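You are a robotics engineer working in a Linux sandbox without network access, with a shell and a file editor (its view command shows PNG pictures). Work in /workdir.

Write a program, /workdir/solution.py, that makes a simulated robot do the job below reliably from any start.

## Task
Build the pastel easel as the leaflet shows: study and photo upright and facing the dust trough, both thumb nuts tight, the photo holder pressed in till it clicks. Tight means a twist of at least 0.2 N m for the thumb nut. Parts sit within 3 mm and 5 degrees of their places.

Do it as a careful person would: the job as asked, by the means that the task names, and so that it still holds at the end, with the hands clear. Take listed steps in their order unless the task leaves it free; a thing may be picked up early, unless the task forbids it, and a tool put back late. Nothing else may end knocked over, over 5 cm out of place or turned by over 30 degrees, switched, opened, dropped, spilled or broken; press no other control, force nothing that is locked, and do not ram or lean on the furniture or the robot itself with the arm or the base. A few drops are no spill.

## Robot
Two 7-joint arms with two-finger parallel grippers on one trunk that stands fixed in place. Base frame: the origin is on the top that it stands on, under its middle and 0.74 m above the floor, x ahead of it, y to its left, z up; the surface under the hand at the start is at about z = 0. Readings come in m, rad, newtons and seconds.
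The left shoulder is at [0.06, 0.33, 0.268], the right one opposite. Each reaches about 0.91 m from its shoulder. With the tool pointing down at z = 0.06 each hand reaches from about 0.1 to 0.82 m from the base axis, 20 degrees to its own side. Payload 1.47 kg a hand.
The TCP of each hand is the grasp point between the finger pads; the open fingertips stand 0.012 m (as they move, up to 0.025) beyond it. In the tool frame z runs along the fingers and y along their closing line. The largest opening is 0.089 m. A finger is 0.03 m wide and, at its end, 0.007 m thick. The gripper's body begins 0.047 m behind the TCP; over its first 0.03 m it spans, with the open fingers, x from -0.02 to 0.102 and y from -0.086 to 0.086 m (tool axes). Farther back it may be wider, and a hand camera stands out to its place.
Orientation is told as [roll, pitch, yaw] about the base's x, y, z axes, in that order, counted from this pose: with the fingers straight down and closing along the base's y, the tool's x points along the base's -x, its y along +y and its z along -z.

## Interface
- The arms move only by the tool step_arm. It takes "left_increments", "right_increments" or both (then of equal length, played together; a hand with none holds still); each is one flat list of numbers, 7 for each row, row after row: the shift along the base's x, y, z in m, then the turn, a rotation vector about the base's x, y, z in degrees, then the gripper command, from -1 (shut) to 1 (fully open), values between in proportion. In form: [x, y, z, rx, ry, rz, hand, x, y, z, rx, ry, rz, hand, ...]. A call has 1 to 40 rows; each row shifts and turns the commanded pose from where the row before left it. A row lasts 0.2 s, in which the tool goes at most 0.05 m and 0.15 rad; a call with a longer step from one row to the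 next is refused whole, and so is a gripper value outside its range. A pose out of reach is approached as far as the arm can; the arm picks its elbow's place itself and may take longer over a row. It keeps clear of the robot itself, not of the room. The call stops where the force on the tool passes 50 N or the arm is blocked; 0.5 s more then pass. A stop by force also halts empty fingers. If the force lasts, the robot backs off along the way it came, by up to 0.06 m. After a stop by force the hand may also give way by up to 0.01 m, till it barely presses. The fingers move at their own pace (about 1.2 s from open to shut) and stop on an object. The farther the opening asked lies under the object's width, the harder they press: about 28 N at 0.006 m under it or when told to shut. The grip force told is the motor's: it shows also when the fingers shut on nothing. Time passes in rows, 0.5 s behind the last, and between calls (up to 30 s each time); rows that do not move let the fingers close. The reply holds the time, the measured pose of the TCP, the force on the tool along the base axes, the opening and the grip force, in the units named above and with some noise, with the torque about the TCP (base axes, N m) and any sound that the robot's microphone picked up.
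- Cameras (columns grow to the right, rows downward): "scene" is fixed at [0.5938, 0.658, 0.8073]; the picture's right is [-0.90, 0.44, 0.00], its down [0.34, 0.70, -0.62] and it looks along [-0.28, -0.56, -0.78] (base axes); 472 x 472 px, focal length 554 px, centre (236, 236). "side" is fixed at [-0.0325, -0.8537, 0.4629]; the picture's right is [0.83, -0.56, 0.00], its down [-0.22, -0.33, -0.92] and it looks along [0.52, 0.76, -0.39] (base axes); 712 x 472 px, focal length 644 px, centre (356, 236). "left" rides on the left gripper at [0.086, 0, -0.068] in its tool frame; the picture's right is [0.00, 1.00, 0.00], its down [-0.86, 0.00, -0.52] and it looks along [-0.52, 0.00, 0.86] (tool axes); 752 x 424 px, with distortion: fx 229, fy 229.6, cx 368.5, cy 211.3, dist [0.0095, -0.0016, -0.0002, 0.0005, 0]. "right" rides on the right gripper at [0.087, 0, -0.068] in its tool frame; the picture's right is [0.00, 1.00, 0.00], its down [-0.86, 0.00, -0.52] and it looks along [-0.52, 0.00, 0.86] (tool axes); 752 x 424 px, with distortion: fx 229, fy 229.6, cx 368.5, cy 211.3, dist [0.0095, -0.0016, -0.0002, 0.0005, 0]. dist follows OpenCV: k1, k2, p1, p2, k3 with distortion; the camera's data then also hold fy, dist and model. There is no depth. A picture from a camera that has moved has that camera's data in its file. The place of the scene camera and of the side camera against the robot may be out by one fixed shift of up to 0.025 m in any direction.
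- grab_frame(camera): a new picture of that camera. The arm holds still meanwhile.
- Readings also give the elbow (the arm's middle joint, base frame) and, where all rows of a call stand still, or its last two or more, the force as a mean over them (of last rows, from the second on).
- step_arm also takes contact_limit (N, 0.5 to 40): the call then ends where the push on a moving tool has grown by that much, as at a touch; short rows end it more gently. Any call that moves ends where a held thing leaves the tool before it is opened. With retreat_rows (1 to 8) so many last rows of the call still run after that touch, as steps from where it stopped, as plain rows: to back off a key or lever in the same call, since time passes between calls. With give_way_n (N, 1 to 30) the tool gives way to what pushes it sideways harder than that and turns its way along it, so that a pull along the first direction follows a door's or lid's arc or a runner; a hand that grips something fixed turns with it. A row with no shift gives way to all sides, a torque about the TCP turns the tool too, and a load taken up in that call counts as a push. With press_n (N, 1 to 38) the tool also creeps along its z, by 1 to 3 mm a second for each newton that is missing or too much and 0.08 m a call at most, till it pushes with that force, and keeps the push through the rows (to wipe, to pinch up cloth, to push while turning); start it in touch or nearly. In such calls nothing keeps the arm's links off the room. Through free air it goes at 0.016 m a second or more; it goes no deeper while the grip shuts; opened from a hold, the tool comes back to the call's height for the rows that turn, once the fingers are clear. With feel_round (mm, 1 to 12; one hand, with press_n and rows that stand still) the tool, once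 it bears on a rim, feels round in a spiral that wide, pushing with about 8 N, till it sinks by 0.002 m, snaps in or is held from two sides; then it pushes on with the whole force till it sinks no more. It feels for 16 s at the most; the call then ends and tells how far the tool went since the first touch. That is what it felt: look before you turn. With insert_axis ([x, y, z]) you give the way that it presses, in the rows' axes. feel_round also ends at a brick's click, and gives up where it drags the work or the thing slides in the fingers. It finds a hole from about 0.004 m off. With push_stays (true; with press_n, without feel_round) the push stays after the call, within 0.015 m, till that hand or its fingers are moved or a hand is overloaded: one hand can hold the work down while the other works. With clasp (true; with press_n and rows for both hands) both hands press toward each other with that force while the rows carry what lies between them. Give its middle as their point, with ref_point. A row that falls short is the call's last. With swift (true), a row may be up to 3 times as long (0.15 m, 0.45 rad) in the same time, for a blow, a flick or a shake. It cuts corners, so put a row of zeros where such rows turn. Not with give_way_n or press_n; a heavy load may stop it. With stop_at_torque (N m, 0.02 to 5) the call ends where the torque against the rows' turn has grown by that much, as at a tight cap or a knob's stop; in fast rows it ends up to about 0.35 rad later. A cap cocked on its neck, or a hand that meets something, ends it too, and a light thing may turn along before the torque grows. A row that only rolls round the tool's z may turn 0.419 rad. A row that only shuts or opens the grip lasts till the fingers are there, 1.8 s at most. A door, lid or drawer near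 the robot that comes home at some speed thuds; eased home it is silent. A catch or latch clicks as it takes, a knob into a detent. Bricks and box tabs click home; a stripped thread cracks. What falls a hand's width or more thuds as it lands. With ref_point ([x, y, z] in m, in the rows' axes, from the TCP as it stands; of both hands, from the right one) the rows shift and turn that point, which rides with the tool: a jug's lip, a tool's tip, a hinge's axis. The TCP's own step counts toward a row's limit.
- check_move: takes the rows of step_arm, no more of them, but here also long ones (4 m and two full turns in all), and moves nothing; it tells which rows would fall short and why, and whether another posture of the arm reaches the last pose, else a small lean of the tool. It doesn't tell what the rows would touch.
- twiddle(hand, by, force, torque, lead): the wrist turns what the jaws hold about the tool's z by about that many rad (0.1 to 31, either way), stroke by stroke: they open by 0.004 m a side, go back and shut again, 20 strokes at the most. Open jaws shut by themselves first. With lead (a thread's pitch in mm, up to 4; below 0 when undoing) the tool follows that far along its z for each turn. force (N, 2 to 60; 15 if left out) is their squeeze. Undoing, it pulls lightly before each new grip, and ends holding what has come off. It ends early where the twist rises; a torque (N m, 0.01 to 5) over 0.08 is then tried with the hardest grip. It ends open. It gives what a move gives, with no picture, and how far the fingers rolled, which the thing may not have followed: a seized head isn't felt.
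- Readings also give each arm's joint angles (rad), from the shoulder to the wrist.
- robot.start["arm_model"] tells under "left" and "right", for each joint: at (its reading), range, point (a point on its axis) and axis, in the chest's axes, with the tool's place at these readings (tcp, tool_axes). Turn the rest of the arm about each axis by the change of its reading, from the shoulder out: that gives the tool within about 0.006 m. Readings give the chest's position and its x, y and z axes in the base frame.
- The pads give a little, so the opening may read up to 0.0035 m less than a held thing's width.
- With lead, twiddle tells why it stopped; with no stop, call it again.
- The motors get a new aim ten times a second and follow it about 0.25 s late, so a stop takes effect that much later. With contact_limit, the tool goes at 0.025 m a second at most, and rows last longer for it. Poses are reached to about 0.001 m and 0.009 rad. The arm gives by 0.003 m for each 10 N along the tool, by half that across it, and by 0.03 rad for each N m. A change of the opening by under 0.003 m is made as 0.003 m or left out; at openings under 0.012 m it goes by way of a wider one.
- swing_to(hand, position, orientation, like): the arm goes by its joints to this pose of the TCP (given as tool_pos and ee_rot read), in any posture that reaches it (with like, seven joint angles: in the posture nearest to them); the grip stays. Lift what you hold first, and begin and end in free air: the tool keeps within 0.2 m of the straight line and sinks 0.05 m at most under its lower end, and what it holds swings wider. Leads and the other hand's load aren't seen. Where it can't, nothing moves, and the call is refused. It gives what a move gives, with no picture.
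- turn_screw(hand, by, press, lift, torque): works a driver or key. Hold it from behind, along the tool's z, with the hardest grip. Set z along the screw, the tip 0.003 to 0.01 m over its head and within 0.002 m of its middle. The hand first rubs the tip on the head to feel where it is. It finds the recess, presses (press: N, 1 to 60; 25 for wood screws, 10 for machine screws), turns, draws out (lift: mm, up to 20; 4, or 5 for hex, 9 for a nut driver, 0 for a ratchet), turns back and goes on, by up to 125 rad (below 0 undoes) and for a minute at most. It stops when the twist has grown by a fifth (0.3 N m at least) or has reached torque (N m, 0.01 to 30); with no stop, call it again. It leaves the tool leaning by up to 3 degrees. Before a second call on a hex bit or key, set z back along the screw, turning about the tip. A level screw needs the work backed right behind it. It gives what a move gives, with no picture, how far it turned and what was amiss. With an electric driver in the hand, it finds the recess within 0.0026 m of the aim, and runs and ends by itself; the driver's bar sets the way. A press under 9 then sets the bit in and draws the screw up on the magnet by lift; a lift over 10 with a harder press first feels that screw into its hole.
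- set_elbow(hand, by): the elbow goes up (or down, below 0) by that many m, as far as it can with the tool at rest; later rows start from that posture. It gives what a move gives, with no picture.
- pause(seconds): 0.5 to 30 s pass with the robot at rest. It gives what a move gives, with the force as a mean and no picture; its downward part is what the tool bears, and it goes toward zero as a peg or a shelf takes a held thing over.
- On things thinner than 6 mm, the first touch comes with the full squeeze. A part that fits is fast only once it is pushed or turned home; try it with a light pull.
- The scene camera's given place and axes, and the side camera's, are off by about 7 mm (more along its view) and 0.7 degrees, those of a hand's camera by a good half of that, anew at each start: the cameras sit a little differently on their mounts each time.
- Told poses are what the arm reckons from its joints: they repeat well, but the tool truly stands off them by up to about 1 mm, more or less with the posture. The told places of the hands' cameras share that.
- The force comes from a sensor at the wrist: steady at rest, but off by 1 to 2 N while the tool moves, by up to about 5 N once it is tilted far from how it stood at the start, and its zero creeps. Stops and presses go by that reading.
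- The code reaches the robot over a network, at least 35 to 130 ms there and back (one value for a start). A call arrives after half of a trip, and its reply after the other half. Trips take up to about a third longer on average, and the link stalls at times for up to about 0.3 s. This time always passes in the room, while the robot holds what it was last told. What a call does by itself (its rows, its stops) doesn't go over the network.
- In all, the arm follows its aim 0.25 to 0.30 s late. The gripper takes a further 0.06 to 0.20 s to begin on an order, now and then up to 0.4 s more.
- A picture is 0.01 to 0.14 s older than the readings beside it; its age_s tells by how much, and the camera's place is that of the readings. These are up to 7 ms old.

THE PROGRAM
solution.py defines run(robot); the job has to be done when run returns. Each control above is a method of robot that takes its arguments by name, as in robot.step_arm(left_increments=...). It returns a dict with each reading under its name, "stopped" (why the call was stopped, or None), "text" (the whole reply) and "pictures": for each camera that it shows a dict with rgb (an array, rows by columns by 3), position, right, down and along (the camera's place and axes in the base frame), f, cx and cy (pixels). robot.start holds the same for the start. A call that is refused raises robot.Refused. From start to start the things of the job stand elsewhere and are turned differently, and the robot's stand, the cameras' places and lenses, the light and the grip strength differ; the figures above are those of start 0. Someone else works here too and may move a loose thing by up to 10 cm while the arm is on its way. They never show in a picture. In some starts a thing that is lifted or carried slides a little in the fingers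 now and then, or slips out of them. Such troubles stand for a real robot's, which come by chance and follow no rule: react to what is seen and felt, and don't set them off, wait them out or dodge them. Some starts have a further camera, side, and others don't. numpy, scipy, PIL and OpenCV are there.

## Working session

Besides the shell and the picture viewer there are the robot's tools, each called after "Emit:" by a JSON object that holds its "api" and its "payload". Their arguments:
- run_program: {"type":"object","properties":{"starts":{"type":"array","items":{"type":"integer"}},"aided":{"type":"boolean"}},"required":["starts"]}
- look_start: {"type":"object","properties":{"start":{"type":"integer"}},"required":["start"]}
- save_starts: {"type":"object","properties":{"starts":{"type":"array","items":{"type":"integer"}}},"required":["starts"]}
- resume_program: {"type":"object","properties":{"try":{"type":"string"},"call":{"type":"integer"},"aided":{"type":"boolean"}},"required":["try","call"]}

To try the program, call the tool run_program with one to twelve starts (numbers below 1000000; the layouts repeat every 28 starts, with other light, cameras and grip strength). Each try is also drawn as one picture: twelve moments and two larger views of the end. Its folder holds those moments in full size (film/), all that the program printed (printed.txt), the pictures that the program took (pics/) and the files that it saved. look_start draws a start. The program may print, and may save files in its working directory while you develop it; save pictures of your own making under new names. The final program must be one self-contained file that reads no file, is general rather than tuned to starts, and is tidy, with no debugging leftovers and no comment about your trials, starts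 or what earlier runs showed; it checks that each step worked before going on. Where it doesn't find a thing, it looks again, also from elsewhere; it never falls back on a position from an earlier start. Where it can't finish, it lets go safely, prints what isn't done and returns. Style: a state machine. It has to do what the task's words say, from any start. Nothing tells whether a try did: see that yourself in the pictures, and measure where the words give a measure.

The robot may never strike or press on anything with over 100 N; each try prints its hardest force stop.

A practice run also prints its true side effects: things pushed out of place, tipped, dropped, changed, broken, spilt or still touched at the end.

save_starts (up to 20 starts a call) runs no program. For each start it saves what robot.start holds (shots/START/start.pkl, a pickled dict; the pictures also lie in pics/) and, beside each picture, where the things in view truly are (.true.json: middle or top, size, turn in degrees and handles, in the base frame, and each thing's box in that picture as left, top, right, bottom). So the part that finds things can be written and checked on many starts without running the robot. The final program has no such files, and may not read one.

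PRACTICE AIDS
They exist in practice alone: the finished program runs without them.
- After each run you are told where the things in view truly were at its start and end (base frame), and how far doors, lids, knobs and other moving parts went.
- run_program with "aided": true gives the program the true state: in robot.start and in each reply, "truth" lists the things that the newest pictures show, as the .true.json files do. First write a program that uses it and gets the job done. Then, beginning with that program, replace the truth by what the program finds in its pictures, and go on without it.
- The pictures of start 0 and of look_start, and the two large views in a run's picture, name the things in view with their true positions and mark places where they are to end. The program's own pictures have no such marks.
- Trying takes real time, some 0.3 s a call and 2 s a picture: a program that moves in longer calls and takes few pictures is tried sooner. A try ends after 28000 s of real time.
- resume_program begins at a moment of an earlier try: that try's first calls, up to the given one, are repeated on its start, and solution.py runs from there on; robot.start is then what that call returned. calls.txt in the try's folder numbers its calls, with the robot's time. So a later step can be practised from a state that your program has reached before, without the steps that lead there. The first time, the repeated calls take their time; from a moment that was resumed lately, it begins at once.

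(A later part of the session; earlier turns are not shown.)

```bash
cd /workdir && cat src/h_job.py | head -400
```

```text
# ---------------------------------------------------------------- the job

AWKWARD = 5.5
MOST_SETBACKS, MOST_PLANS = 11, 40
SWING_HEIGHT = 0.45
GIVE = 0.3 * MM
NUT_TORQUE, NUT_LEAD = 0.3, 1.0
FEELS = [[(0.0, 0.0)] + [(-r * math.cos(a * DEG), r * math.sin(a * DEG)) for a in angles]
         for r, angles in ((1.3, (0, 180, 60, -60, 120, -120)), (2.4, (30, -30, 90, -90, 150, -150)), (2.8, (0, 60, -60, 180, 120, -120)))]
SURVEY = ((0.33, 0.0, 90), (0.33, 0.17, 90), (0.33, 0.36, 90), (0.52, 0.47, 180), (0.52, 0.28, 180), (0.52, 0.09, 180),
          (0.33, 0.1, 240), (0.33, 0.28, 250), (0.33, 0.47, 250))


def straight(a, b, step=0.025):
    count = 1 + int(apart(a, b)[0] / step)
    return [between(a, b, k / count) for k in range(count + 1)]


def way_in(step, grip, seat):
    """The tool's poses from free air down into a seat."""
    place = seat @ grip.slant @ grip.tool
    hover = raised(place, step.depth * MM + HOVER)
    return straight(hover @ shift(z=-grip.back), hover)[:-1] + straight(hover, place)


@dataclasses.dataclass
class Plan:
    arm: Arm
    grip: Grip
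    seat: int
    entry: tuple = None
    cost: float = math.inf

    @property
    def key(self):
        return self.arm.side, id(self.grip), self.seat


class Job:
    """The state machine: each state is a method that returns the next state, or raises a setback."""

    def __init__(self, robot):
        self.rig = Rig(robot)
        self.scene = Scene(self.rig)
        self.where, self.built = self.scene.where, self.scene.riders['base']
        self.steps, self.surveyed = list(STEPS), False
        self.active = None
        self.begin_step()

    def begin_step(self):
        self.choice = self.origin = None
        self.banned, self.missed, self.setbacks = {}, [], []
        self.plans = self.regrips = self.asides = 0

    def run(self, state=State.SURVEY):
        while state is not State.END:
            self.enter(state)
            try:
                state = getattr(self, state.name.lower())()
            except (Setback, self.rig.robot.Refused) as setback:
                self.note('SETBACK', state.name, setback)
                self.setbacks.append(setback)
                if isinstance(setback, NoWay) and self.choice:
                    self.ban()
                hopeful = len(self.setbacks) <= MOST_SETBACKS
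                state = State.END if state is State.FINISH else State.RECOVER if hopeful else State.FINISH
        self.report()

    def report(self):
        if self.steps:
            print('Not done:', ', '.join(dict.fromkeys(step.part for step in self.steps)) + '.', 'Last setback:', self.setbacks[-1])
        else:
            print('The easel is built.')

    @property
    def step(self):
        return self.steps[0]

    @property
    def arm(self):
        return self.choice.arm

    @property
    def seat(self):
        return self.step.seats(self.where)[self.choice.seat]

    # ---- getting about

    def travel(self, arm, *goals):
        """Takes a hand over everything to the handiest of some poses, if need be by way of an easy posture.
        The other arm is parked first."""
        if self.active not in (None, arm):
            self.park(self.active)
        self.active = arm
        if not self.reach(arm, goals):
            self.unwind(arm)
            if not self.reach(arm, goals):
                raise NoWay('there is no way to the pose')

    def unwind(self, arm):
        """Takes a hand high over the table, where its arm can swing into the easy posture."""
        self.note('UNWIND', arm.joints)
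        home = hand_pose((0.38, 0.33 * arm.sign, SWING_HEIGHT), math.pi)
        top = raised(arm.aim, max(0, SWING_HEIGHT - arm.aim[2, 3]))
        leaning = [top @ turn(axis, angle * DEG) for angle in (0, 25, -25, 50, -50) for axis in (X, Y)]
        if not self.reach(arm, [home]) and not self.reach(arm, leaning[1:]):
            arm.try_to(top)
        if arm.aim[2, 3] < TALLEST + 0.06:
            raise NoWay(f'the {arm.side} arm cannot rise')
        if norm(arm.joints - EASY_POSTURE) > 0.4:
            arm.swing(home)
        self.note('   unwound', arm.joints)

    def reach(self, arm, goals):
        skyline = self.scene.skyline()
        searches = [routes(arm, arm.aim, arm.joints, goal, skyline, arm.load) for goal in goals]
        for batch in itertools.zip_longest(*searches):
            for way, _ in sorted(filter(None, batch), key=lambda r: len(r[0]) + 5 * arm.chain.cramp(r[1])):
                if arm.can_follow(way):
                    arm.go(*way, still=2)
                    return True
        return False

    def send_either(self, goals):
        """Takes the hand at work to one of some poses or, if it can't get there, the other hand."""
        arm = self.active or self.rig.left
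        try:
            self.travel(arm, *goals)
        except NoWay:
            self.travel(self.rig.other(arm), *goals)
        return self.active

    def park(self, arm):
        self.travel(arm, *(hand_pose((0.3, 0.74 * arm.sign, 0.36), arm.sign * yaw * DEG) for yaw in (200, 290)))
        arm.raise_elbow()
        self.active = None

    def aloft(self, tool):
        """A pose of the hand at work, raised as far as it takes to stand over everything."""
        load = self.active.load if self.active else None
        return raised(tool, max(0, clear_heights([tool], self.scene.skyline(), load)[0] - tool[2, 3]))

    def lower(self, line, height, pace, limit):
        """Lowers the tool to a height over a pose, or till it touches; returns the height reached."""
        stopped = self.active.move(raised(line, height), pace=pace, contact_limit=limit, still=0)
        self.miss('touch' if stopped else 'free')
        return self.active.pose[2, 3] - line[2, 3]

    # ---- planning

    def plan(self):
        """Chooses how to take the next part; one that lies badly is first set down where there is room."""
        self.choice = None
        self.plans += 1
        if self.plans > MOST_PLANS:
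            raise Setback(f'the {self.step.part} cannot be taken')
        if self.step.part not in self.where:
            return State.SEARCH
        if self.active:
            self.active.raise_elbow()
        choice = self.best_plan(self.step, self.where[self.step.part])
        if choice.cost > AWKWARD and self.active:
            self.unwind(self.active)
            choice = self.best_plan(self.step, self.where[self.step.part])
        toppled = self.where[self.step.part][2, 2] < 0.5
        if choice.cost > AWKWARD and self.step.depth and self.asides < 4 and (toppled or choice.cost == math.inf):
            for aside in self.detours(choice.cost):
                detour = self.best_plan(aside, self.where[aside.part])
                if detour.cost + 3 < choice.cost:
                    self.steps.insert(0, aside)
                    choice = detour
                    break
        if choice.cost == math.inf:
            self.banned.clear()
            raise Setback(f'there is no way to hold the {self.step.part}')
        self.note('plan', self.step.part, round(choice.cost, 2), choice.arm.side, [g is choice.grip for g in self.step.grips].index(True), choice.seat)
        self.choice = choice
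        return State.APPROACH

    def ban(self):
        """Rules the plan out, and makes those dearer that bring the same hand to the seat in the same way."""
        self.banned[self.choice.key] = self.choice.entry

    def free_seats(self, step):
        """The part's seats that no part of its kind sits in, with their numbers."""
        twins = [where for name, where in self.where.items() if name != step.part and SHAPES[name] is SHAPES[step.part]]
        return [(k, seat) for k, seat in enumerate(step.seats(self.where)) if all(apart(seat, twin)[0] > 0.02 for twin in twins)]

    def best_plan(self, step, where, good=0.0):
        """The hand, the grip and the seat with the most room round them, for a part that lies at where."""
        scene, name, seats = self.scene, step.part, self.free_seats(step)
        options, known = [], {}
        for grip in step.grips:
            hand, pick = hand_shape(round(grip.opening / MM)), where @ grip.tool
            cost = grip.cost + scene.crowding(hand, straight(raised(pick, 0.2), pick), [name]) if pick[2, 2] < -0.4 else math.inf
            cost += 5 * sum(apart(pick, missed)[0] < 0.012 and apart(pick, missed)[1] < 20 * DEG for missed in self.missed)
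            for k, seat in seats if cost < math.inf else ():
                way = way_in(step, grip, seat)
                key = (np.round(way[-1], 3) + 0.0).tobytes()
                if key not in known:
                    known[key] = scene.crowding(hand, way, [name])
                for arm in self.rig.arms:
                    option = Plan(arm, grip, k, (arm.side, key))
                    refusals = list(self.banned.values()).count(option.entry)
                    options.append((cost + known[key] + refusals + self.trespass(arm, pick, way[-1]), option, way))
        best, skyline, fetches = Plan(None, None, 0), scene.skyline(), {}
        for cost, option, way in sorted(options, key=lambda option: option[0]):
            if cost < best.cost - 0.3 and best.cost > good and option.key not in self.banned:
                arm, pick = option.arm, where @ option.grip.tool
                if option.key[:2] not in fetches:
                    fetches[option.key[:2]] = next(routes(arm, arm.aim, arm.joints, pick, skyline), None)
                option.cost = cost + self.strain(arm, fetches[option.key[:2]], way, skyline, Load(name, inv(option.grip.tool)))
                best = min(best, option, key=lambda plan: plan.cost)
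        return best

    def trespass(self, arm, pick, place):
        """A cost for reaching across, and for bringing the wrist or the camera close to the other arm's shoulder."""
        offsets = apply(place, [[0, 0, -0.27], arm.eye[:3, 3]]) - self.rig.other(arm).chain.shoulder
        lacking = np.maximum(0, (0.24, 0.2) - np.linalg.norm(offsets[:, :2], axis=1))
        return 20 * max(0, 0.02 - arm.sign * pick[1, 3]) + lacking.sum() / 0.025

    def strain(self, arm, fetch, way, skyline, load):
        """A cost for the postures of an arm that fetches a part and takes it along a way in."""
        carry = fetch and next(routes(arm, fetch[0][-1], fetch[1], way[0], skyline, load), None)
        enter = carry and arm.chain.follow(carry[1], way)
        if not enter:
            return math.inf
        return (len(fetch[0]) + len(carry[0])) / 200 + sum(
            arm.chain.cramp(joints) + self.scene.forearm_crowding(arm.chain.forearm(joints))
            for joints in (fetch[1], carry[1], enter[-1]))

    def detours(self, cost):
        """Steps that make the next part easier to put in: to lay it elsewhere or, where the direct way costs much,
        to stand it up, or to lay it where it can be stood up."""
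        step, shape = self.step, SHAPES[self.step.part]
        laid = settled(shape, self.where[step.part])
        yield self.step_aside(step, laid, table_grips(shape, laid), 2)
        if shape in (POST, FORK) and laid[2, 2] < 0.5 and cost > AWKWARD + 3:
            stand_up = self.step_aside(step, UPRIGHT, [grip for grip in step.grips if grip.back], 4)
            yield stand_up
            yield self.step_aside(stand_up, laid, table_grips(shape, laid), 2)

    def step_aside(self, step, attitude, grips, headings):
        """A step that sets a part down on a free patch of the table or the base, turned so that another step is easy."""
        name, scene, shape = step.part, self.scene, SHAPES[step.part]
        easy = min(AWKWARD, 3 + min((grip.cost for grip in step.grips if grip.back), default=0))
        patches = list(itertools.islice(scene.free_patches(shape.radius, apply(self.where[name], shape.middle)), 3))
        spots = []
        for patch in patches + [apply(self.where['base'], np.array([0, FORK_Y + 10, BASE_TOP]) * MM)]:
            turned = (shift(*patch) @ turn(Z, yaw * DEG) @ attitude for yaw in (0, 180, 90, 270, 45, 225, 135, 315))
            free = (spot for spot in turned if scene.crowding(shape, [raised(spot, MM)], [name, 'base']) < 1)
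            spots += itertools.islice((spot for spot in free if self.best_plan(step, spot, easy).cost < easy), headings)
        return Step(name, lambda _: spots, grips, 0)

    def feasible(self, pick):
        """Asks the robot whether it can take the part and bring it to its seat, at first with some leeway to spare."""
        arm, grip = self.arm, self.choice.grip
        way, down = way_in(self.step, grip, self.seat), arm.chain.follow(arm.joints, [pick])
        for carry, joints in routes(arm, pick, down[0], way[0], self.scene.skyline(), Load(self.step.part, inv(grip.tool))) if down else ():
            enter = arm.chain.follow(joints, way)
            if enter and (self.setbacks or arm.chain.leeway(enter[-1]) > 0.15) and arm.can_follow([pick] + carry + way):
                return True
        return False

    # ---- looking

    def survey(self):
        """Finds the kit's things, and whatever else stands on the table."""
        views = self.sweep()
        if not self.locate('base', views):
            raise Lost('the base is not to be seen')
        self.scene.map_clutter(views)
        for arm in reversed(self.rig.arms):
            self.calibrate(arm)
        if not self.locate('stand', views):
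            raise Lost('the stand is not to be seen')
        for name in (*BATTENS, 'rest', 'holder'):
            self.locate(name, views)
        self.scene.map_clutter(views)
        self.surveyed = True
        self.begin_step()
        return State.PLAN

    def sweep(self):
        """Pictures of the whole table, from both hands; after each setback they look another way."""
        views, aside = [], (0, 20, -20)[len(self.setbacks) % 3]
        for arm in self.rig.arms:
            arm.grip = 1.0
            arm.go(raised(arm.aim, max(0, 0.33 - arm.aim[2, 3])), still=0)
        self.active = self.active or self.rig.right
        for arm in self.rig.arms:
            for x, y, yaw in SURVEY:
                with contextlib.suppress(NoWay):
                    self.travel(arm, self.aloft(hand_pose((x, arm.sign * y, 0.33), arm.sign * (yaw + aside) * DEG)))
                    views.append(arm.look())
        self.show('survey', [], views)
        self.scene.tables.update(table_tones(views))
        return views

    def look_round(self, arm, point, height):
        """Pictures of a place from three sides."""
        views, bearing = [], arm.chain.polar(shift(*point))[0]
        for angle in (60, 180, 300):
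            for x, aside in itertools.product((point[0], max(point[0], 0.3)), (0, -30, 30)):
                with contextlib.suppress(NoWay):
                    self.travel(arm, self.aloft(hand_pose((x, point[1], height), bearing + arm.sign * (angle + aside) * DEG)))
                    views.append(arm.look())
                    break
        return views

    def calibrate(self, arm):
        """Finds how the hand's camera sits, from three looks at the base."""
        views = self.look_round(arm, self.where['base'][:3, 3], 0.235)
        body = loose(BASE, self.where['base'], (8, 8, 0.02, 0.01, 0.01, 2))
        fit([body], views, self.scene.bodies(['base']), (14, 14, 12, 10, 8, 6, 5, 4, 3, 2, 2, 2), calibrate=True)
        self.show('cal', [body], views)
        if len(views) < 2 or not body.seen:
            arm.mount.offset = np.zeros(6)
            raise Setback(f'the {arm.side} camera does not show the base')
        self.where['base'] = body.pose

    def locate(self, name, views, guesses=(), **window):
        """Looks for a thing in pictures, and believes in it if they show it clearly. A part that has been
        handled has to show very clearly where other things stood before."""
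        bodies = self.scene.find(name, views, guesses, **window)
        self.found(name, bodies, views)
        thing = bodies[name]
        doubtful = self.origin is not None and self.scene.clutter[cells(apply(thing.pose, thing.shape.middle))] > 0
        if not thing.seen or (doubtful and thing.support < 0.6):
            return False
        self.where.update((other, body.pose) for other, body in bodies.items())
        return True

    def search(self):
        """Looks for the part, or with the part in hand for the base: first where it was last, then all over the table."""
        holding = self.active and self.active.load
        name = 'base' if holding else self.step.part
        guesses = [where for where in (self.where.get(name), None if holding else self.origin) if where is not None]
        if guesses and self.active:
            point = apply(guesses[0], SHAPES[name].middle)
            self.active.grip = -1.0 if holding else 1.0
            views = self.look_round(self.active, point, 0.29)
            if views and self.relocate(name, views, guesses, corners=point[:2] + [[-0.2], [0.2]], pitch=2 * MM):
                return State.AIM if holding else State.PLAN
        if not holding:
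            views = self.sweep()
            if self.relocate(name, views, guesses):
                self.scene.map_clutter(views)
                return State.PLAN
        raise Lost(f'the {name} is not to be seen')

    def relocate(self, name, views, guesses, **window):
        """Finds a thing anew, after the base and the stand if the pictures show that those have moved."""
        for carrier, riders in self.scene.riders.items():
            bodies = self.scene.assembly(carrier, self.where[carrier], (3, 3, 0.02, 0.01, 0.01, 2), 0.1)
            best_fit([bodies], views, self.scene.bodies(bodies))
            if bodies[carrier].evidence.sum() < -10 and self.locate(carrier, views, **window) and name in riders:
                return True
        if name != 'base':
            self.scene.take(name)
            guesses = guesses + [seat for _, seat in self.free_seats(self.step)]
        return self.locate(name, views, guesses, **window)

    def refine(self, bodies, views, others=(), reaches=(5, 4, 3, 3, 2, 2)):
        """Fits named bodies to pictures, and believes the result."""
        fit(list(bodies.values()), views, self.scene.bodies(bodies) + list(others), reaches)
        self.show(' '.join(bodies), list(bodies.values()), views)
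        self.where.update((name, body.pose) for name, body in bodies.items())
        return bodies

    def easel(self, play):
        return self.scene.assembly('base', self.where['base'], (2, 2, 1, 0.15, 0.15, 1), play)

    def ways_slid(self, views):
        """The ways in which the part may have slid down and turned between the fingers: as amounts, as its poses
        in the hand, and how well the pictures suit each. For a part that has been righted, down was once across."""
        load, down = self.arm.load, -views[-1].tool[2, :3]
        shape, tip = SHAPES[load.name], fingertip(load.width)
        pads = shift(z=tip / 2) @ turn(Y, math.atan2(down[0], down[2]))
        deep = min(45, (tip - apply(load.taken, shape.coarse)[:, 2].min()) / MM)
        low, high = sorted((0, -8 * round((self.origin @ inv(load.taken) @ pads)[2, 0])))
        amounts, moves = slides(pads, np.arange(low - 2.4, high + 2.5, 0.8), np.arange(-1.6, deep, 0.8), np.arange(-20, 20.1, 0.5))
        scores = np.mean([scan(Body(shape, load.taken, held=True), view, moves @ load.taken) for view in views], 0)
        astray = amounts[:, 0] - np.clip(amounts[:, 0], low, high)
        return amounts, moves @ load.taken, scores - 0.004 * astray ** 2 - 0.002 * np.abs(amounts[:, 2])

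    def has_slid(self, views):
        """Whether the pictures show clearly that the part has slid; it takes more each time."""
        amounts, _, scores = self.ways_slid(views)
        gain = scores.max() - scores[(np.abs(amounts) < (2.5, 1.7, 1.1)).all(1)].max()
        self.note('   slide', amounts[scores.argmax()], f'gain {gain:.2f} of {scores.max():.2f}', 'SLID' * int(gain > 0.07 * (1 + self.regrips)))
        return gain > 0.07 * (1 + self.regrips)

    def held(self, view):
        """The part in the hand, fitted to a picture."""
        load = self.arm.load
        play = Freedom((0.5, 0.3, 0.4, 0.2, 0.25, 0.2), shift(z=fingertip(load.width) / 2))
        part = Body(SHAPES[load.name], load.taken, play, held=True)
```

```bash
cd /workdir && sed -n 400,760p src/h_job.py
```

```text
        part = Body(SHAPES[load.name], load.taken, play, held=True)
        fit([part], [view], reaches=(3, 3, 2, 2))
        self.show(load.name, [part], [view])
        return part

    # ---- taking a part

    def approach(self):
        """Looks at the part from one side (at a fallen post from both, for its groove) and from right over the grip."""
        arm, name = self.arm, self.step.part
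        shape, pick = SHAPES[name], self.where[name] @ self.choice.grip.tool
        middle = apply(self.where[name], shape.middle)
        out = (middle - arm.chain.shoulder)[:2]
        x, y = arm.chain.shoulder[:2] + unit(out) * max(norm(out), 0.22)
        yaw = arm.chain.polar(pick)[3]
        arm.grip = 1.0
        views, in_stand = [], name in self.scene.riders['stand']
        sides = [self.aloft(hand_pose((x, y, pick[2, 3] + 0.09), yaw + s * 90 * DEG)) for s in (-1, 1)]
        for goals in (sides[:1], sides[1:]) if shape is POST and not in_stand else [sides]:
            with contextlib.suppress(NoWay):
                self.travel(arm, *goals)
                views.append(arm.look())
        self.travel(arm, self.aloft(raised(pick, 0.05)))
        views.append(arm.look())
        if name in BATTENS:
            free = loose(shape, self.where[name], (3, 3, 3, 0.05, 2.5, 3))
            fit([free], views, self.scene.bodies([name]), (7, 5, 4, 3, 2, 2))
            self.note('   pitch', round(free.pose[2, 0] / DEG, 2))
            if abs(free.pose[2, 0]) > (3 if shape is TROUGH else 1.1) * DEG:
                self.where[name] = free.pose
        elif not in_stand:
            self.locate(name, views, [self.where[name]], corners=middle[:2] + [[-0.08], [0.08]], pitch=2 * MM)
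            if not arm.near(raised(self.where[name] @ self.choice.grip.tool, arm.aim[2, 3] - pick[2, 3]), 0.02):
                return State.PLAN
        body = loose(shape, self.where[name], (3, 3, 0.5, 1.5, 1.5, 3)) if in_stand else resting(shape, self.where[name])
        self.refine({name: body}, views, reaches=(7, 5, 4, 3, 2, 2))
        if gone(body) or not body.seen:
            raise Lost(f'the {name} is not where it was')
        return State.GRASP

    def grasp(self):
        arm, grip, name = self.arm, self.choice.grip, self.step.part
        pick = self.where[name] @ grip.tool
        if not self.feasible(pick):
            self.note('BANNED')
            self.ban()
            return State.PLAN
        arm.set_gap(grip.opening)
        arm.go(raised(pick, arm.aim[2, 3] - pick[2, 3]), still=0)
        self.missed.append(pick)
        arm.go(pick, pace=0.005, contact_limit=6)
        self.origin = self.where[name]
        self.clamp()
        if arm.move(raised(arm.aim, 0.03), pace=0.005, contact_limit=12):
            arm.try_to(pick, pace=0.005, contact_limit=20)
            self.let_go(self.origin)
            raise Setback(f'the {name} does not lift')
        self.missed.pop()
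        return State.AIM if self.step.depth else State.SET_DOWN

    def clamp(self):
        """Shuts the fingers on the part, which turns it square to them."""
        arm, grip, name = self.arm, self.choice.grip, self.step.part
        arm.set_gap(0)
        self.note('shut', arm.gap, arm.force, arm.read('grip_force'))
        if not max(grip.width - 3.5 * MM, 0.4 * grip.width) < arm.gap < grip.width + 2 * MM:
            raise Setback(f'the {name} is not between the fingers')
        seen, ideal = inv(arm.pose) @ self.scene.take(name), inv(grip.tool)
        middle = apply(inv(seen), Z * fingertip(grip.width) / 2)
        slip = apply(seen, middle) - apply(ideal, middle)
        taken = shift(slip[0], 0, slip[2]) @ ideal
        arm.load = Load(name, taken, arm.gap, taken)

    def let_go(self, where):
        self.arm.set_gap(self.choice.grip.opening)
        self.arm.load = None
        self.where[self.step.part] = where

    def lay_down(self, place, early=math.inf):
        """Lowers the part to a place and leaves it there, unless it meets something so much too early."""
        arm = self.arm
        line = place @ inv(arm.load.where)
        self.travel(arm, raised(line, HOVER))
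        if self.lower(line, -4 * MM, 3 * MM, 9 if SHAPES[arm.load.name] is POST else 5) > early:
            raise Setback(f'there is no room for the {self.step.part}')
        self.let_go(place)
        arm.go(raised(arm.aim, 0.06), pace=0.02, still=0)

    def set_down(self):
        """Puts the part on a free patch of the table."""
        self.lay_down(self.seat, 6 * MM * (1 + len(self.setbacks)))
        self.steps.pop(0)
        self.banned.clear()
        self.asides += 1
        return State.PLAN

    def put_back(self):
        """Lays a part that has slid back where it lay, to take it anew."""
        self.regrips += 1
        self.lay_down(self.origin)
        return State.APPROACH

    def square(self):
        """Stands a card that has slid on the front of the base, and grips it anew as it stands there."""
        arm, grip, name = self.arm, self.choice.grip, self.step.part
        self.regrips += 1
        spot = pose(self.seat[:3, :3], (self.where['base'] @ at(0, FORK_Y, BASE_TOP))[:3, 3])
        self.travel(arm, raised(spot @ grip.tool, HOVER))
        self.lower(spot @ grip.tool, -2 * MM, 3 * MM, 5)
        for _ in range(2):
            self.let_go(spot)
            arm.go(spot @ grip.tool, pace=0.005, contact_limit=6)
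            self.clamp()
            amounts, moves = slides(np.eye(4), np.arange(-25, 25, 0.3), 0, 0)
            taken, view = arm.load.taken, arm.look()
            best = (scan(Body(SHAPES[name], taken, held=True), view, moves @ taken) - 0.003 * np.abs(amounts[:, 0])).argmax()
            arm.load.where = arm.load.taken = moves[best] @ taken
            self.note('   squared', amounts[best])
            self.show(name, [Body(SHAPES[name], arm.load.taken, Freedom((1,) * 6), held=True)], [view])
            spot = arm.pose @ arm.load.taken
            if abs(amounts[best, 0]) < 2:
                break
        arm.go(raised(arm.aim, 0.03), pace=0.005, contact_limit=12)
        return State.AIM

    def gauge(self):
        """Sets the part down just beside its seat, which evens a long one out, to feel how far it has slid.
        A push fit would go in askew after a slide, so that part is taken anew."""
        arm, load = self.arm, self.arm.load
        self.regrips += 1
        line = raised(self.seat @ self.choice.grip.slant, self.step.depth * MM) @ inv(load.taken)
        aside = unit(line[:3, 1] * [1, 1, 0])
        line = shift(*aside * math.copysign(6.5 * MM, -aside @ self.where['base'][:3, 1])) @ line
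        self.travel(arm, raised(line, HOVER))
        long = load.name in BATTENS
        if long:
            arm.go(raised(line, self.lower(line, -8 * MM, 1.5 * MM, 12) + 5 * MM), pace=0.005, still=2)
        felt = max(-MM, self.lower(line, -4 * MM, 1.5 * MM, 2))
        arm.go(raised(line, felt + 0.008), pace=0.005, still=2)
        amounts, poses, scores = self.ways_slid([arm.look()])
        points, rows = SHAPES[load.name].coarse, (line @ poses)[:, 2]
        sunk = apply(line @ load.taken, points)[:, 2].min() - (rows[:, :3] @ points.T).min(1) - rows[:, 3]
        doubts = (np.abs(amounts) > 0.1) @ (0.08, 0, 1 if long else 0.08)
        best = (scores - doubts - 0.05 * ((sunk - felt) / MM) ** 2).argmax()
        load.where = load.taken = poses[best]
        load.gauged = True
        self.note('   gauged', round(felt / MM, 1), amounts[best])
        unfit = self.step.push_fit and np.abs(amounts[best, :2]).max() > 2.5
        return State.PUT_BACK if unfit and self.regrips < 4 else State.AIM

    # ---- putting it in

    def aim(self):
        """Brings the part over its seat, and measures the one against the other."""
        arm, step, grip = self.arm, self.step, self.choice.grip
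        self.travel(arm, way_in(step, grip, self.seat)[0])
        views = []
        for height, options in ((HOVER, dict(pace=0.02)), (0.008, dict(pace=0.005, contact_limit=3))):
            arm.go(raised(self.seat @ grip.slant, step.depth * MM + height) @ inv(arm.load.where), still=2, **options)
            views.append(arm.look())
            if self.has_slid(views):
                return step.if_slid
            part = self.held(views[-1])
            arm.load.where = part.pose
            if gone(*self.refine(self.easel(0.25), views[-1:], [part]).values()):
                raise Lost('the base is not where it was')
        return State.GAUGE if step.gauged and not arm.load.gauged else State.INSERT

    def feel_in(self):
        """Feels for the way into the seat; returns the tool's pose for the part seated along it, and the height over that."""
        arm, step, seat = self.arm, self.step, self.seat
        depth, limit = step.depth * MM, step.force
        entered = depth - (3 * MM if step.push_fit else min(4.5 * MM, 0.6 * depth))
        aimed = seat @ self.choice.grip.slant @ inv(arm.load.where)
        for dx, dy in FEELS[len(self.setbacks) % len(FEELS)]:
            line = shift(*level(aimed)[:3, :2] @ (dx * MM, dy * MM)) @ aimed
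            arm.go(raised(line, depth + 3 * MM), pace=0.01, still=2)
            free = arm.force
            self.miss(f'aim {dx:.1f} {dy:.1f}')
            height = self.lower(line, entered - 2 * MM - limit * GIVE, MM, limit)
            if height > entered:
                arm.go(raised(line, depth + 3 * MM), pace=0.005, still=0)
            if step.if_slid is not State.GAUGE and self.has_slid([arm.look()]):
                break
            if height < entered:
                return line, height, free
        raise Setback(f'the {step.part} does not go in')

    def insert(self):
        """Lowers the part to its seat, yielding to what pushes it sideways."""
        arm = self.arm
        self.rig.clicked = False
        line, height, free = self.feel_in()
        if self.step.push_fit:
            arm.move(raised(line, height), still=0)
            return State.RELEASE
        jams = 0
        while jams < 5:
            goal = max(height - 0.04, 8 * MM) if height > 10 * MM else -4 * MM
            height = self.lower(line, goal, *((4 * MM, 5) if goal > 0 else (MM, 3)))
            if height < (6.5 if jams > 1 else 2.5) * MM:
                return State.SETTLE if self.choice.grip.slanting else State.RELEASE
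            if height > goal + 1.5 * MM:
                jams += 1
                push = unit((arm.force - free) * [1, 1, 0]) * 0.8 * MM
                height += 3 * MM
            else:
                arm.move(still=2)
                push = np.clip((arm.force - free) * [1, 1, 0] / 6.7, -1, 1) * MM
            self.note('    push', push / MM)
            line = shift(*push) @ line
            arm.go(raised(line, height), still=0)
        raise Setback(f'the {self.step.part} jams')

    def settle(self):
        """Draws the slanting trough against the front of its recess, so that it falls in flat."""
        arm = self.arm
        arm.go(raised(arm.aim, 1.5 * MM))
        arm.move(shift(*self.where['base'][:3, 1] * -5 * MM) @ arm.aim, pace=MM, contact_limit=2, still=0)
        self.miss('settled')
        return State.RELEASE

    def release(self):
        """Leaves the part in its seat."""
        self.let_go(self.seat)
        self.built.append(self.step.part)
        self.arm.go(raised(self.arm.aim, 0.01), way_in(self.step, self.choice.grip, self.seat)[0], pace=0.02, still=0)
        return self.step.then

    def over_nut(self, yaw, height=0.0):
        middle = apply(self.where[self.step.part], NUT.middle)
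        return hand_pose(middle + Z * (fingertip(self.choice.grip.width) - 3.5 * MM + height), yaw)

    def hindrance(self, plan):
        """A cost for twiddling a nut: the hand has no room to roll close to the other arm's shoulder."""
        cramped = self.rig.other(plan.arm).chain.polar(self.seat)[1] < 0.25
        return 4 * (plan.key in self.banned) + 2 * cramped + (plan.arm is not self.arm)

    def tighten(self):
        """Runs the nut down its stud till the twist reaches the torque."""
        name, grip = self.step.part, self.choice.grip
        self.choice = min((dataclasses.replace(self.choice, arm=arm) for arm in self.rig.arms), key=self.hindrance)
        arm = self.arm
        arm.set_gap(grip.opening)
        self.travel(arm, *(self.over_nut(yaw * DEG, 0.03) for yaw in range(0, 360, 45)))
        if all(gone(self.refine(self.easel(play), [arm.look()])[name]) for play in (0.25, 1.0)):
            raise self.missing()
        start = self.over_nut(arm.chain.polar(arm.aim)[3])
        arm.go(raised(start, 0.02), start, pace=0.005, contact_limit=6)
        left, run, stopped = self.where[name][2, 3] - self.seat[2, 3] + NUT_TRAVEL * MM, 0.0, ''
        while not stopped and run < left + 3 * MM:
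            reply = self.rig.call('twiddle', hand=arm.side, by=31, force=15, torque=NUT_TORQUE, lead=NUT_LEAD)
            self.note('twiddle', [t for t in reply['text'].split('\n') if not t.startswith(('left_', 'right_', 'chest'))], arm.pose[:3, 3] - start[:3, 3])
            rolled = sum(map(float, re.findall(r'fingers rolled: -?([\d.]+)', reply['text'])))
            run += rolled / (2 * math.pi) * NUT_LEAD * MM
            stopped = reply['stopped'] or ('' if rolled > 1 else 'the fingers do not roll')
        self.where[name] = raised(self.where[name], -min(run, left))
        arm.aim, arm.grip = arm.pose, 2 * arm.gap / FULL_GAP - 1
        arm.go(raised(arm.aim, 0.04), pace=0.02, still=0)
        self.note('TIGHT', stopped, round(run / MM, 1), round(left / MM, 1))
        if 'torque asked for' not in stopped or run < left - 3 * MM:
            raise (NoWay if 'no room' in stopped else Setback)(f'{name} is not tight on the rail')
        return State.CHECK

    def press(self):
        """Pushes the holder home with the shut fingertips, till it clicks. The push has to be straight, so each
        step makes up for how the arm bends sideways under it; a hard push also goes round a little."""
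        top = self.where[self.step.part] @ shift(z=HOLDER.hi[2])
        arm = self.send_either([raised(top @ at(0, 0, 0, yaw) @ DOWN, fingertip(0) + 0.025) for yaw in (90, 270)])
        home = raised(arm.aim, -0.025)
        arm.set_gap(0)
        arm.go(raised(home, 0.012), pace=0.005, contact_limit=5, still=2)
        free, aim = arm.force, arm.aim
        for k in range(40):
            push, off = (arm.force - free)[2], arm.pose[:3, 3] - home[:3, 3]
            self.note('   press', np.round(off / MM, 1), np.round(arm.force - free, 1))
            if self.rig.clicked or off[2] < -5 * MM:
                break
            wiggle = turn(Z, k)[:3, 0] * 1.2 * MM * (push > 33)
            aim = shift(*wiggle - off * [1, 1, 0]) @ raised(aim, -min(2, (42 - push) / 4) * MM)
            if arm.move(aim, still=2):
                break
        arm.go(raised(home, 0.025), pace=0.01, still=0)
        self.note('CLICKED', self.rig.clicked)
        if not self.rig.clicked:
            raise self.missing() if off[2] < -5 * MM else Setback('the holder does not click')
        return State.CHECK

    def missing(self):
        self.built.remove(self.step.part)
        return Lost(f'the {self.step.part} is not in its place')

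    def check(self):
        """Looks at the easel from above its front and, if the part does not seem in place, from three sides.
        A nut that has run down tight or a holder that has clicked is in place, and must not be pulled at."""
        name, frame = self.step.part, self.where['base'] @ at(0, 15, 320)
        for arm in self.rig.arms:
            arm.grip = 1.0
        arm = self.send_either([self.aloft(frame @ at(0, 0, 0, yaw) @ DOWN) for yaw in (90, 50, 130)])
        for again in (False, True):
            views = self.look_round(arm, self.seat[:3, 3], 0.3) if again else [arm.look()]
            body = self.refine(self.easel(1.0), views)[name]
            self.checked(name, body, raised(self.seat, -NUT_TRAVEL * MM * (name in NUTS)))
            off = norm(apply(body.pose, body.shape.middle) - apply(self.seat, body.shape.middle))
            if self.step.then is not State.CHECK or (body.seen and off < 3.5 * MM):
                self.steps.pop(0)
                self.begin_step()
                return State.PLAN if self.steps else State.FINISH
        raise self.missing()

    # ---- setbacks, and the end

    def recover(self):
        """Gets clear of things, and takes the step up again: with the part if it is still held, else by looking for it."""
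        arm = self.active
        if arm and arm.holds():
            arm.try_to(raised(arm.aim, max(0, way_in(self.step, self.choice.grip, self.seat)[0][2, 3] - arm.aim[2, 3])),
                       pace=0.005, contact_limit=15)
            arm.raise_elbow()
            if self.step.depth and isinstance(self.setbacks[-1], Lost):
                return State.SEARCH
            if self.step.depth:
                return State.PUT_BACK if self.step.push_fit and len(self.setbacks) % 3 == 2 else self.step.if_slid
            self.choice.seat = (self.choice.seat + 1) % len(self.step.seats(self.where))
            return State.SET_DOWN
        if arm and arm.load:
            self.where[arm.load.name] = self.scene.fallen(SHAPES[arm.load.name], arm.pose @ arm.load.where)
            arm.load = None
        if arm:
            arm.set_gap(max(arm.gap, self.choice.grip.opening if self.choice else FULL_GAP))
            arm.try_to(raised(arm.aim, 0.03), pace=0.005)
            arm.raise_elbow()
        if not self.surveyed:
            return State.SURVEY
        if not self.step.depth:
            self.steps.pop(0)
        return self.step.then if self.step.part in self.built else State.SEARCH

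    def finish(self):
        """Puts a part that is still held back where it was taken from, and takes the hand away."""
        arm = self.active
        if arm and arm.holds():
            with contextlib.suppress(Setback):
                self.travel(arm, raised(self.origin @ inv(arm.load.where), HOVER))
            self.lower(arm.aim, -arm.aim[2, 3], 3 * MM, 4)
            arm.set_gap(arm.gap + 0.012)
            arm.go(raised(arm.aim, 0.06), pace=0.02)
        if arm:
            arm.load = None
            self.park(arm)
        return State.END


def run(robot):
    Job(robot).run()
```

View /workdir/runs/033_start147/film.png

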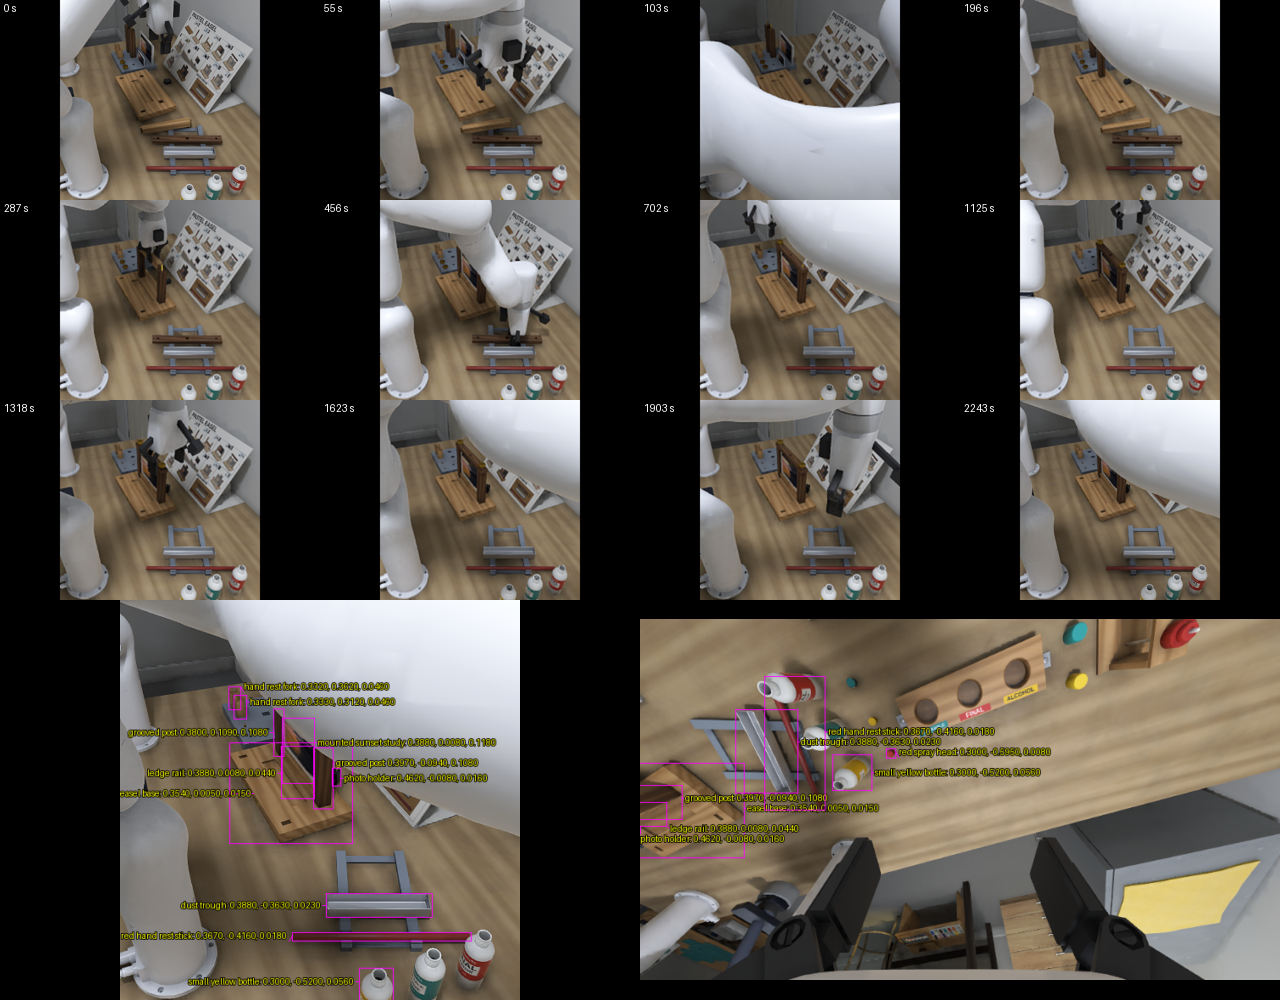

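```bash
cd /workdir && sed -n 380,480p runs/033_start147/calls.txt | cut -c1-170; ls runs/033_start147/pics | grep png | sed -n '95,175p' | tr '\n' ' '
```

```text
380 917.0 s check_move
381 921.4 s step_arm
382 921.4 s grab_frame
383 922.1 s check_move
384 923.7 s step_arm
385 924.5 s step_arm
386 933.1 s step_arm
387 936.3 s step_arm
388 937.7 s step_arm
389 939.7 s step_arm
390 939.8 s check_move
391 946.1 s step_arm
392 947.6 s step_arm
393 947.6 s grab_frame
394 950.5 s step_arm
395 950.5 s grab_frame
396 950.9 s check_move
397 952.5 s step_arm
398 959.1 s step_arm
399 960.6 s step_arm
400 960.6 s grab_frame
401 960.8 s check_move
402 962.4 s step_arm
403 963.8 s step_arm
404 963.9 s grab_frame
405 966.6 s step_arm
406 966.7 s grab_frame
407 968.2 s step_arm
408 971.5 s step_arm
409 972.3 s step_arm
410 973.5 s step_arm
411 976.6 s step_arm
412 977.4 s step_arm
413 978.6 s step_arm
414 981.8 s step_arm
415 982.6 s step_arm
416 983.8 s step_arm
417 985.2 s step_arm
418 985.3 s check_move
419 988.3 s step_arm
420 989.9 s step_arm
421 991.5 s step_arm
422 992.7 s step_arm
423 993.9 s step_arm
424 995.1 s step_arm
425 996.3 s step_arm
426 997.5 s step_arm
427 998.7 s step_arm
428 999.9 s step_arm
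429 1001.1 s step_arm
430 1002.3 s step_arm
431 1003.7 s step_arm
432 1005.3 s step_arm
433 1007.5 s step_arm
434 1007.6 s check_move
435 1014.0 s step_arm
436 1014.1 s grab_frame
437 1014.1 s check_move
438 1018.5 s step_arm
439 1018.6 s grab_frame
440 1018.7 s check_move
441 1023.1 s step_arm
442 1023.1 s grab_frame
443 1025.7 s step_arm
444 1026.5 s step_arm
445 1026.7 s check_move
446 1031.9 s step_arm
447 1031.9 s grab_frame
448 1032.0 s check_move
449 1034.8 s step_arm
450 1034.8 s grab_frame
451 1034.9 s check_move
452 1037.7 s step_arm
453 1037.7 s grab_frame
454 1037.8 s check_move
455 1041.6 s step_arm
456 1041.7 s grab_frame
457 1041.7 s check_move
458 1044.5 s step_arm
459 1044.6 s grab_frame
460 1044.7 s check_move
461 1047.5 s step_arm
462 1047.5 s grab_frame
463 1047.6 s check_move
464 1050.6 s step_arm
465 1050.6 s grab_frame
466 1050.7 s check_move
467 1053.5 s step_arm
468 1053.5 s grab_frame
469 1053.6 s check_move
470 1056.4 s step_arm
471 1056.5 s grab_frame
472 1056.5 s check_move
473 1060.1 s step_arm
474 1061.4 s set_elbow
475 1061.4 s check_move
476 1069.0 s step_arm
477 1069.1 s grab_frame
478 1069.2 s check_move
479 1072.0 s step_arm
480 1072.0 s grab_frame
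1225_right.png 1228_right.png 1231_right.png 1238_left.png 123_left.png 1241_left.png 1244_left.png 1247_left.png 1250_left.png 1253_left.png 1256_left.png 1259_left.png 1262_left.png 1268_right.png 1271_right.png 1274_right.png 1277_right.png 127_left.png 1280_right.png 1283_right.png 1286_right.png 1289_right.png 1292_right.png 129_left.png 142_left.png 146_left.png 149_left.png 160_left.png 162_left.png 174_left.png 180_right.png 183_right.png 194_right.png 196_right.png 200_right.png 219_right.png 225_left.png 228_left.png 239_left.png 241_left.png 244_left.png 260_left.png 266_right.png 269_right.png 280_right.png 282_right.png 285_right.png 305_right.png 308_right.png 319_right.png 321_right.png 325_right.png 328_right.png 338_right.png 343_left.png 346_left.png 357_left.png 359_left.png 368_left.png 379_left.png 382_left.png 386_left.png 396_left.png 398_left.png 407_left.png 417_left.png 424_left.png 427_left.png 438_left.png 440_left.png 445_left.png 450_left.png 452_left.png 483_left.png 486_left.png 489_left.png 494_left.png 497_left.png 500_left.png 503_left.png 506_left.png 
```

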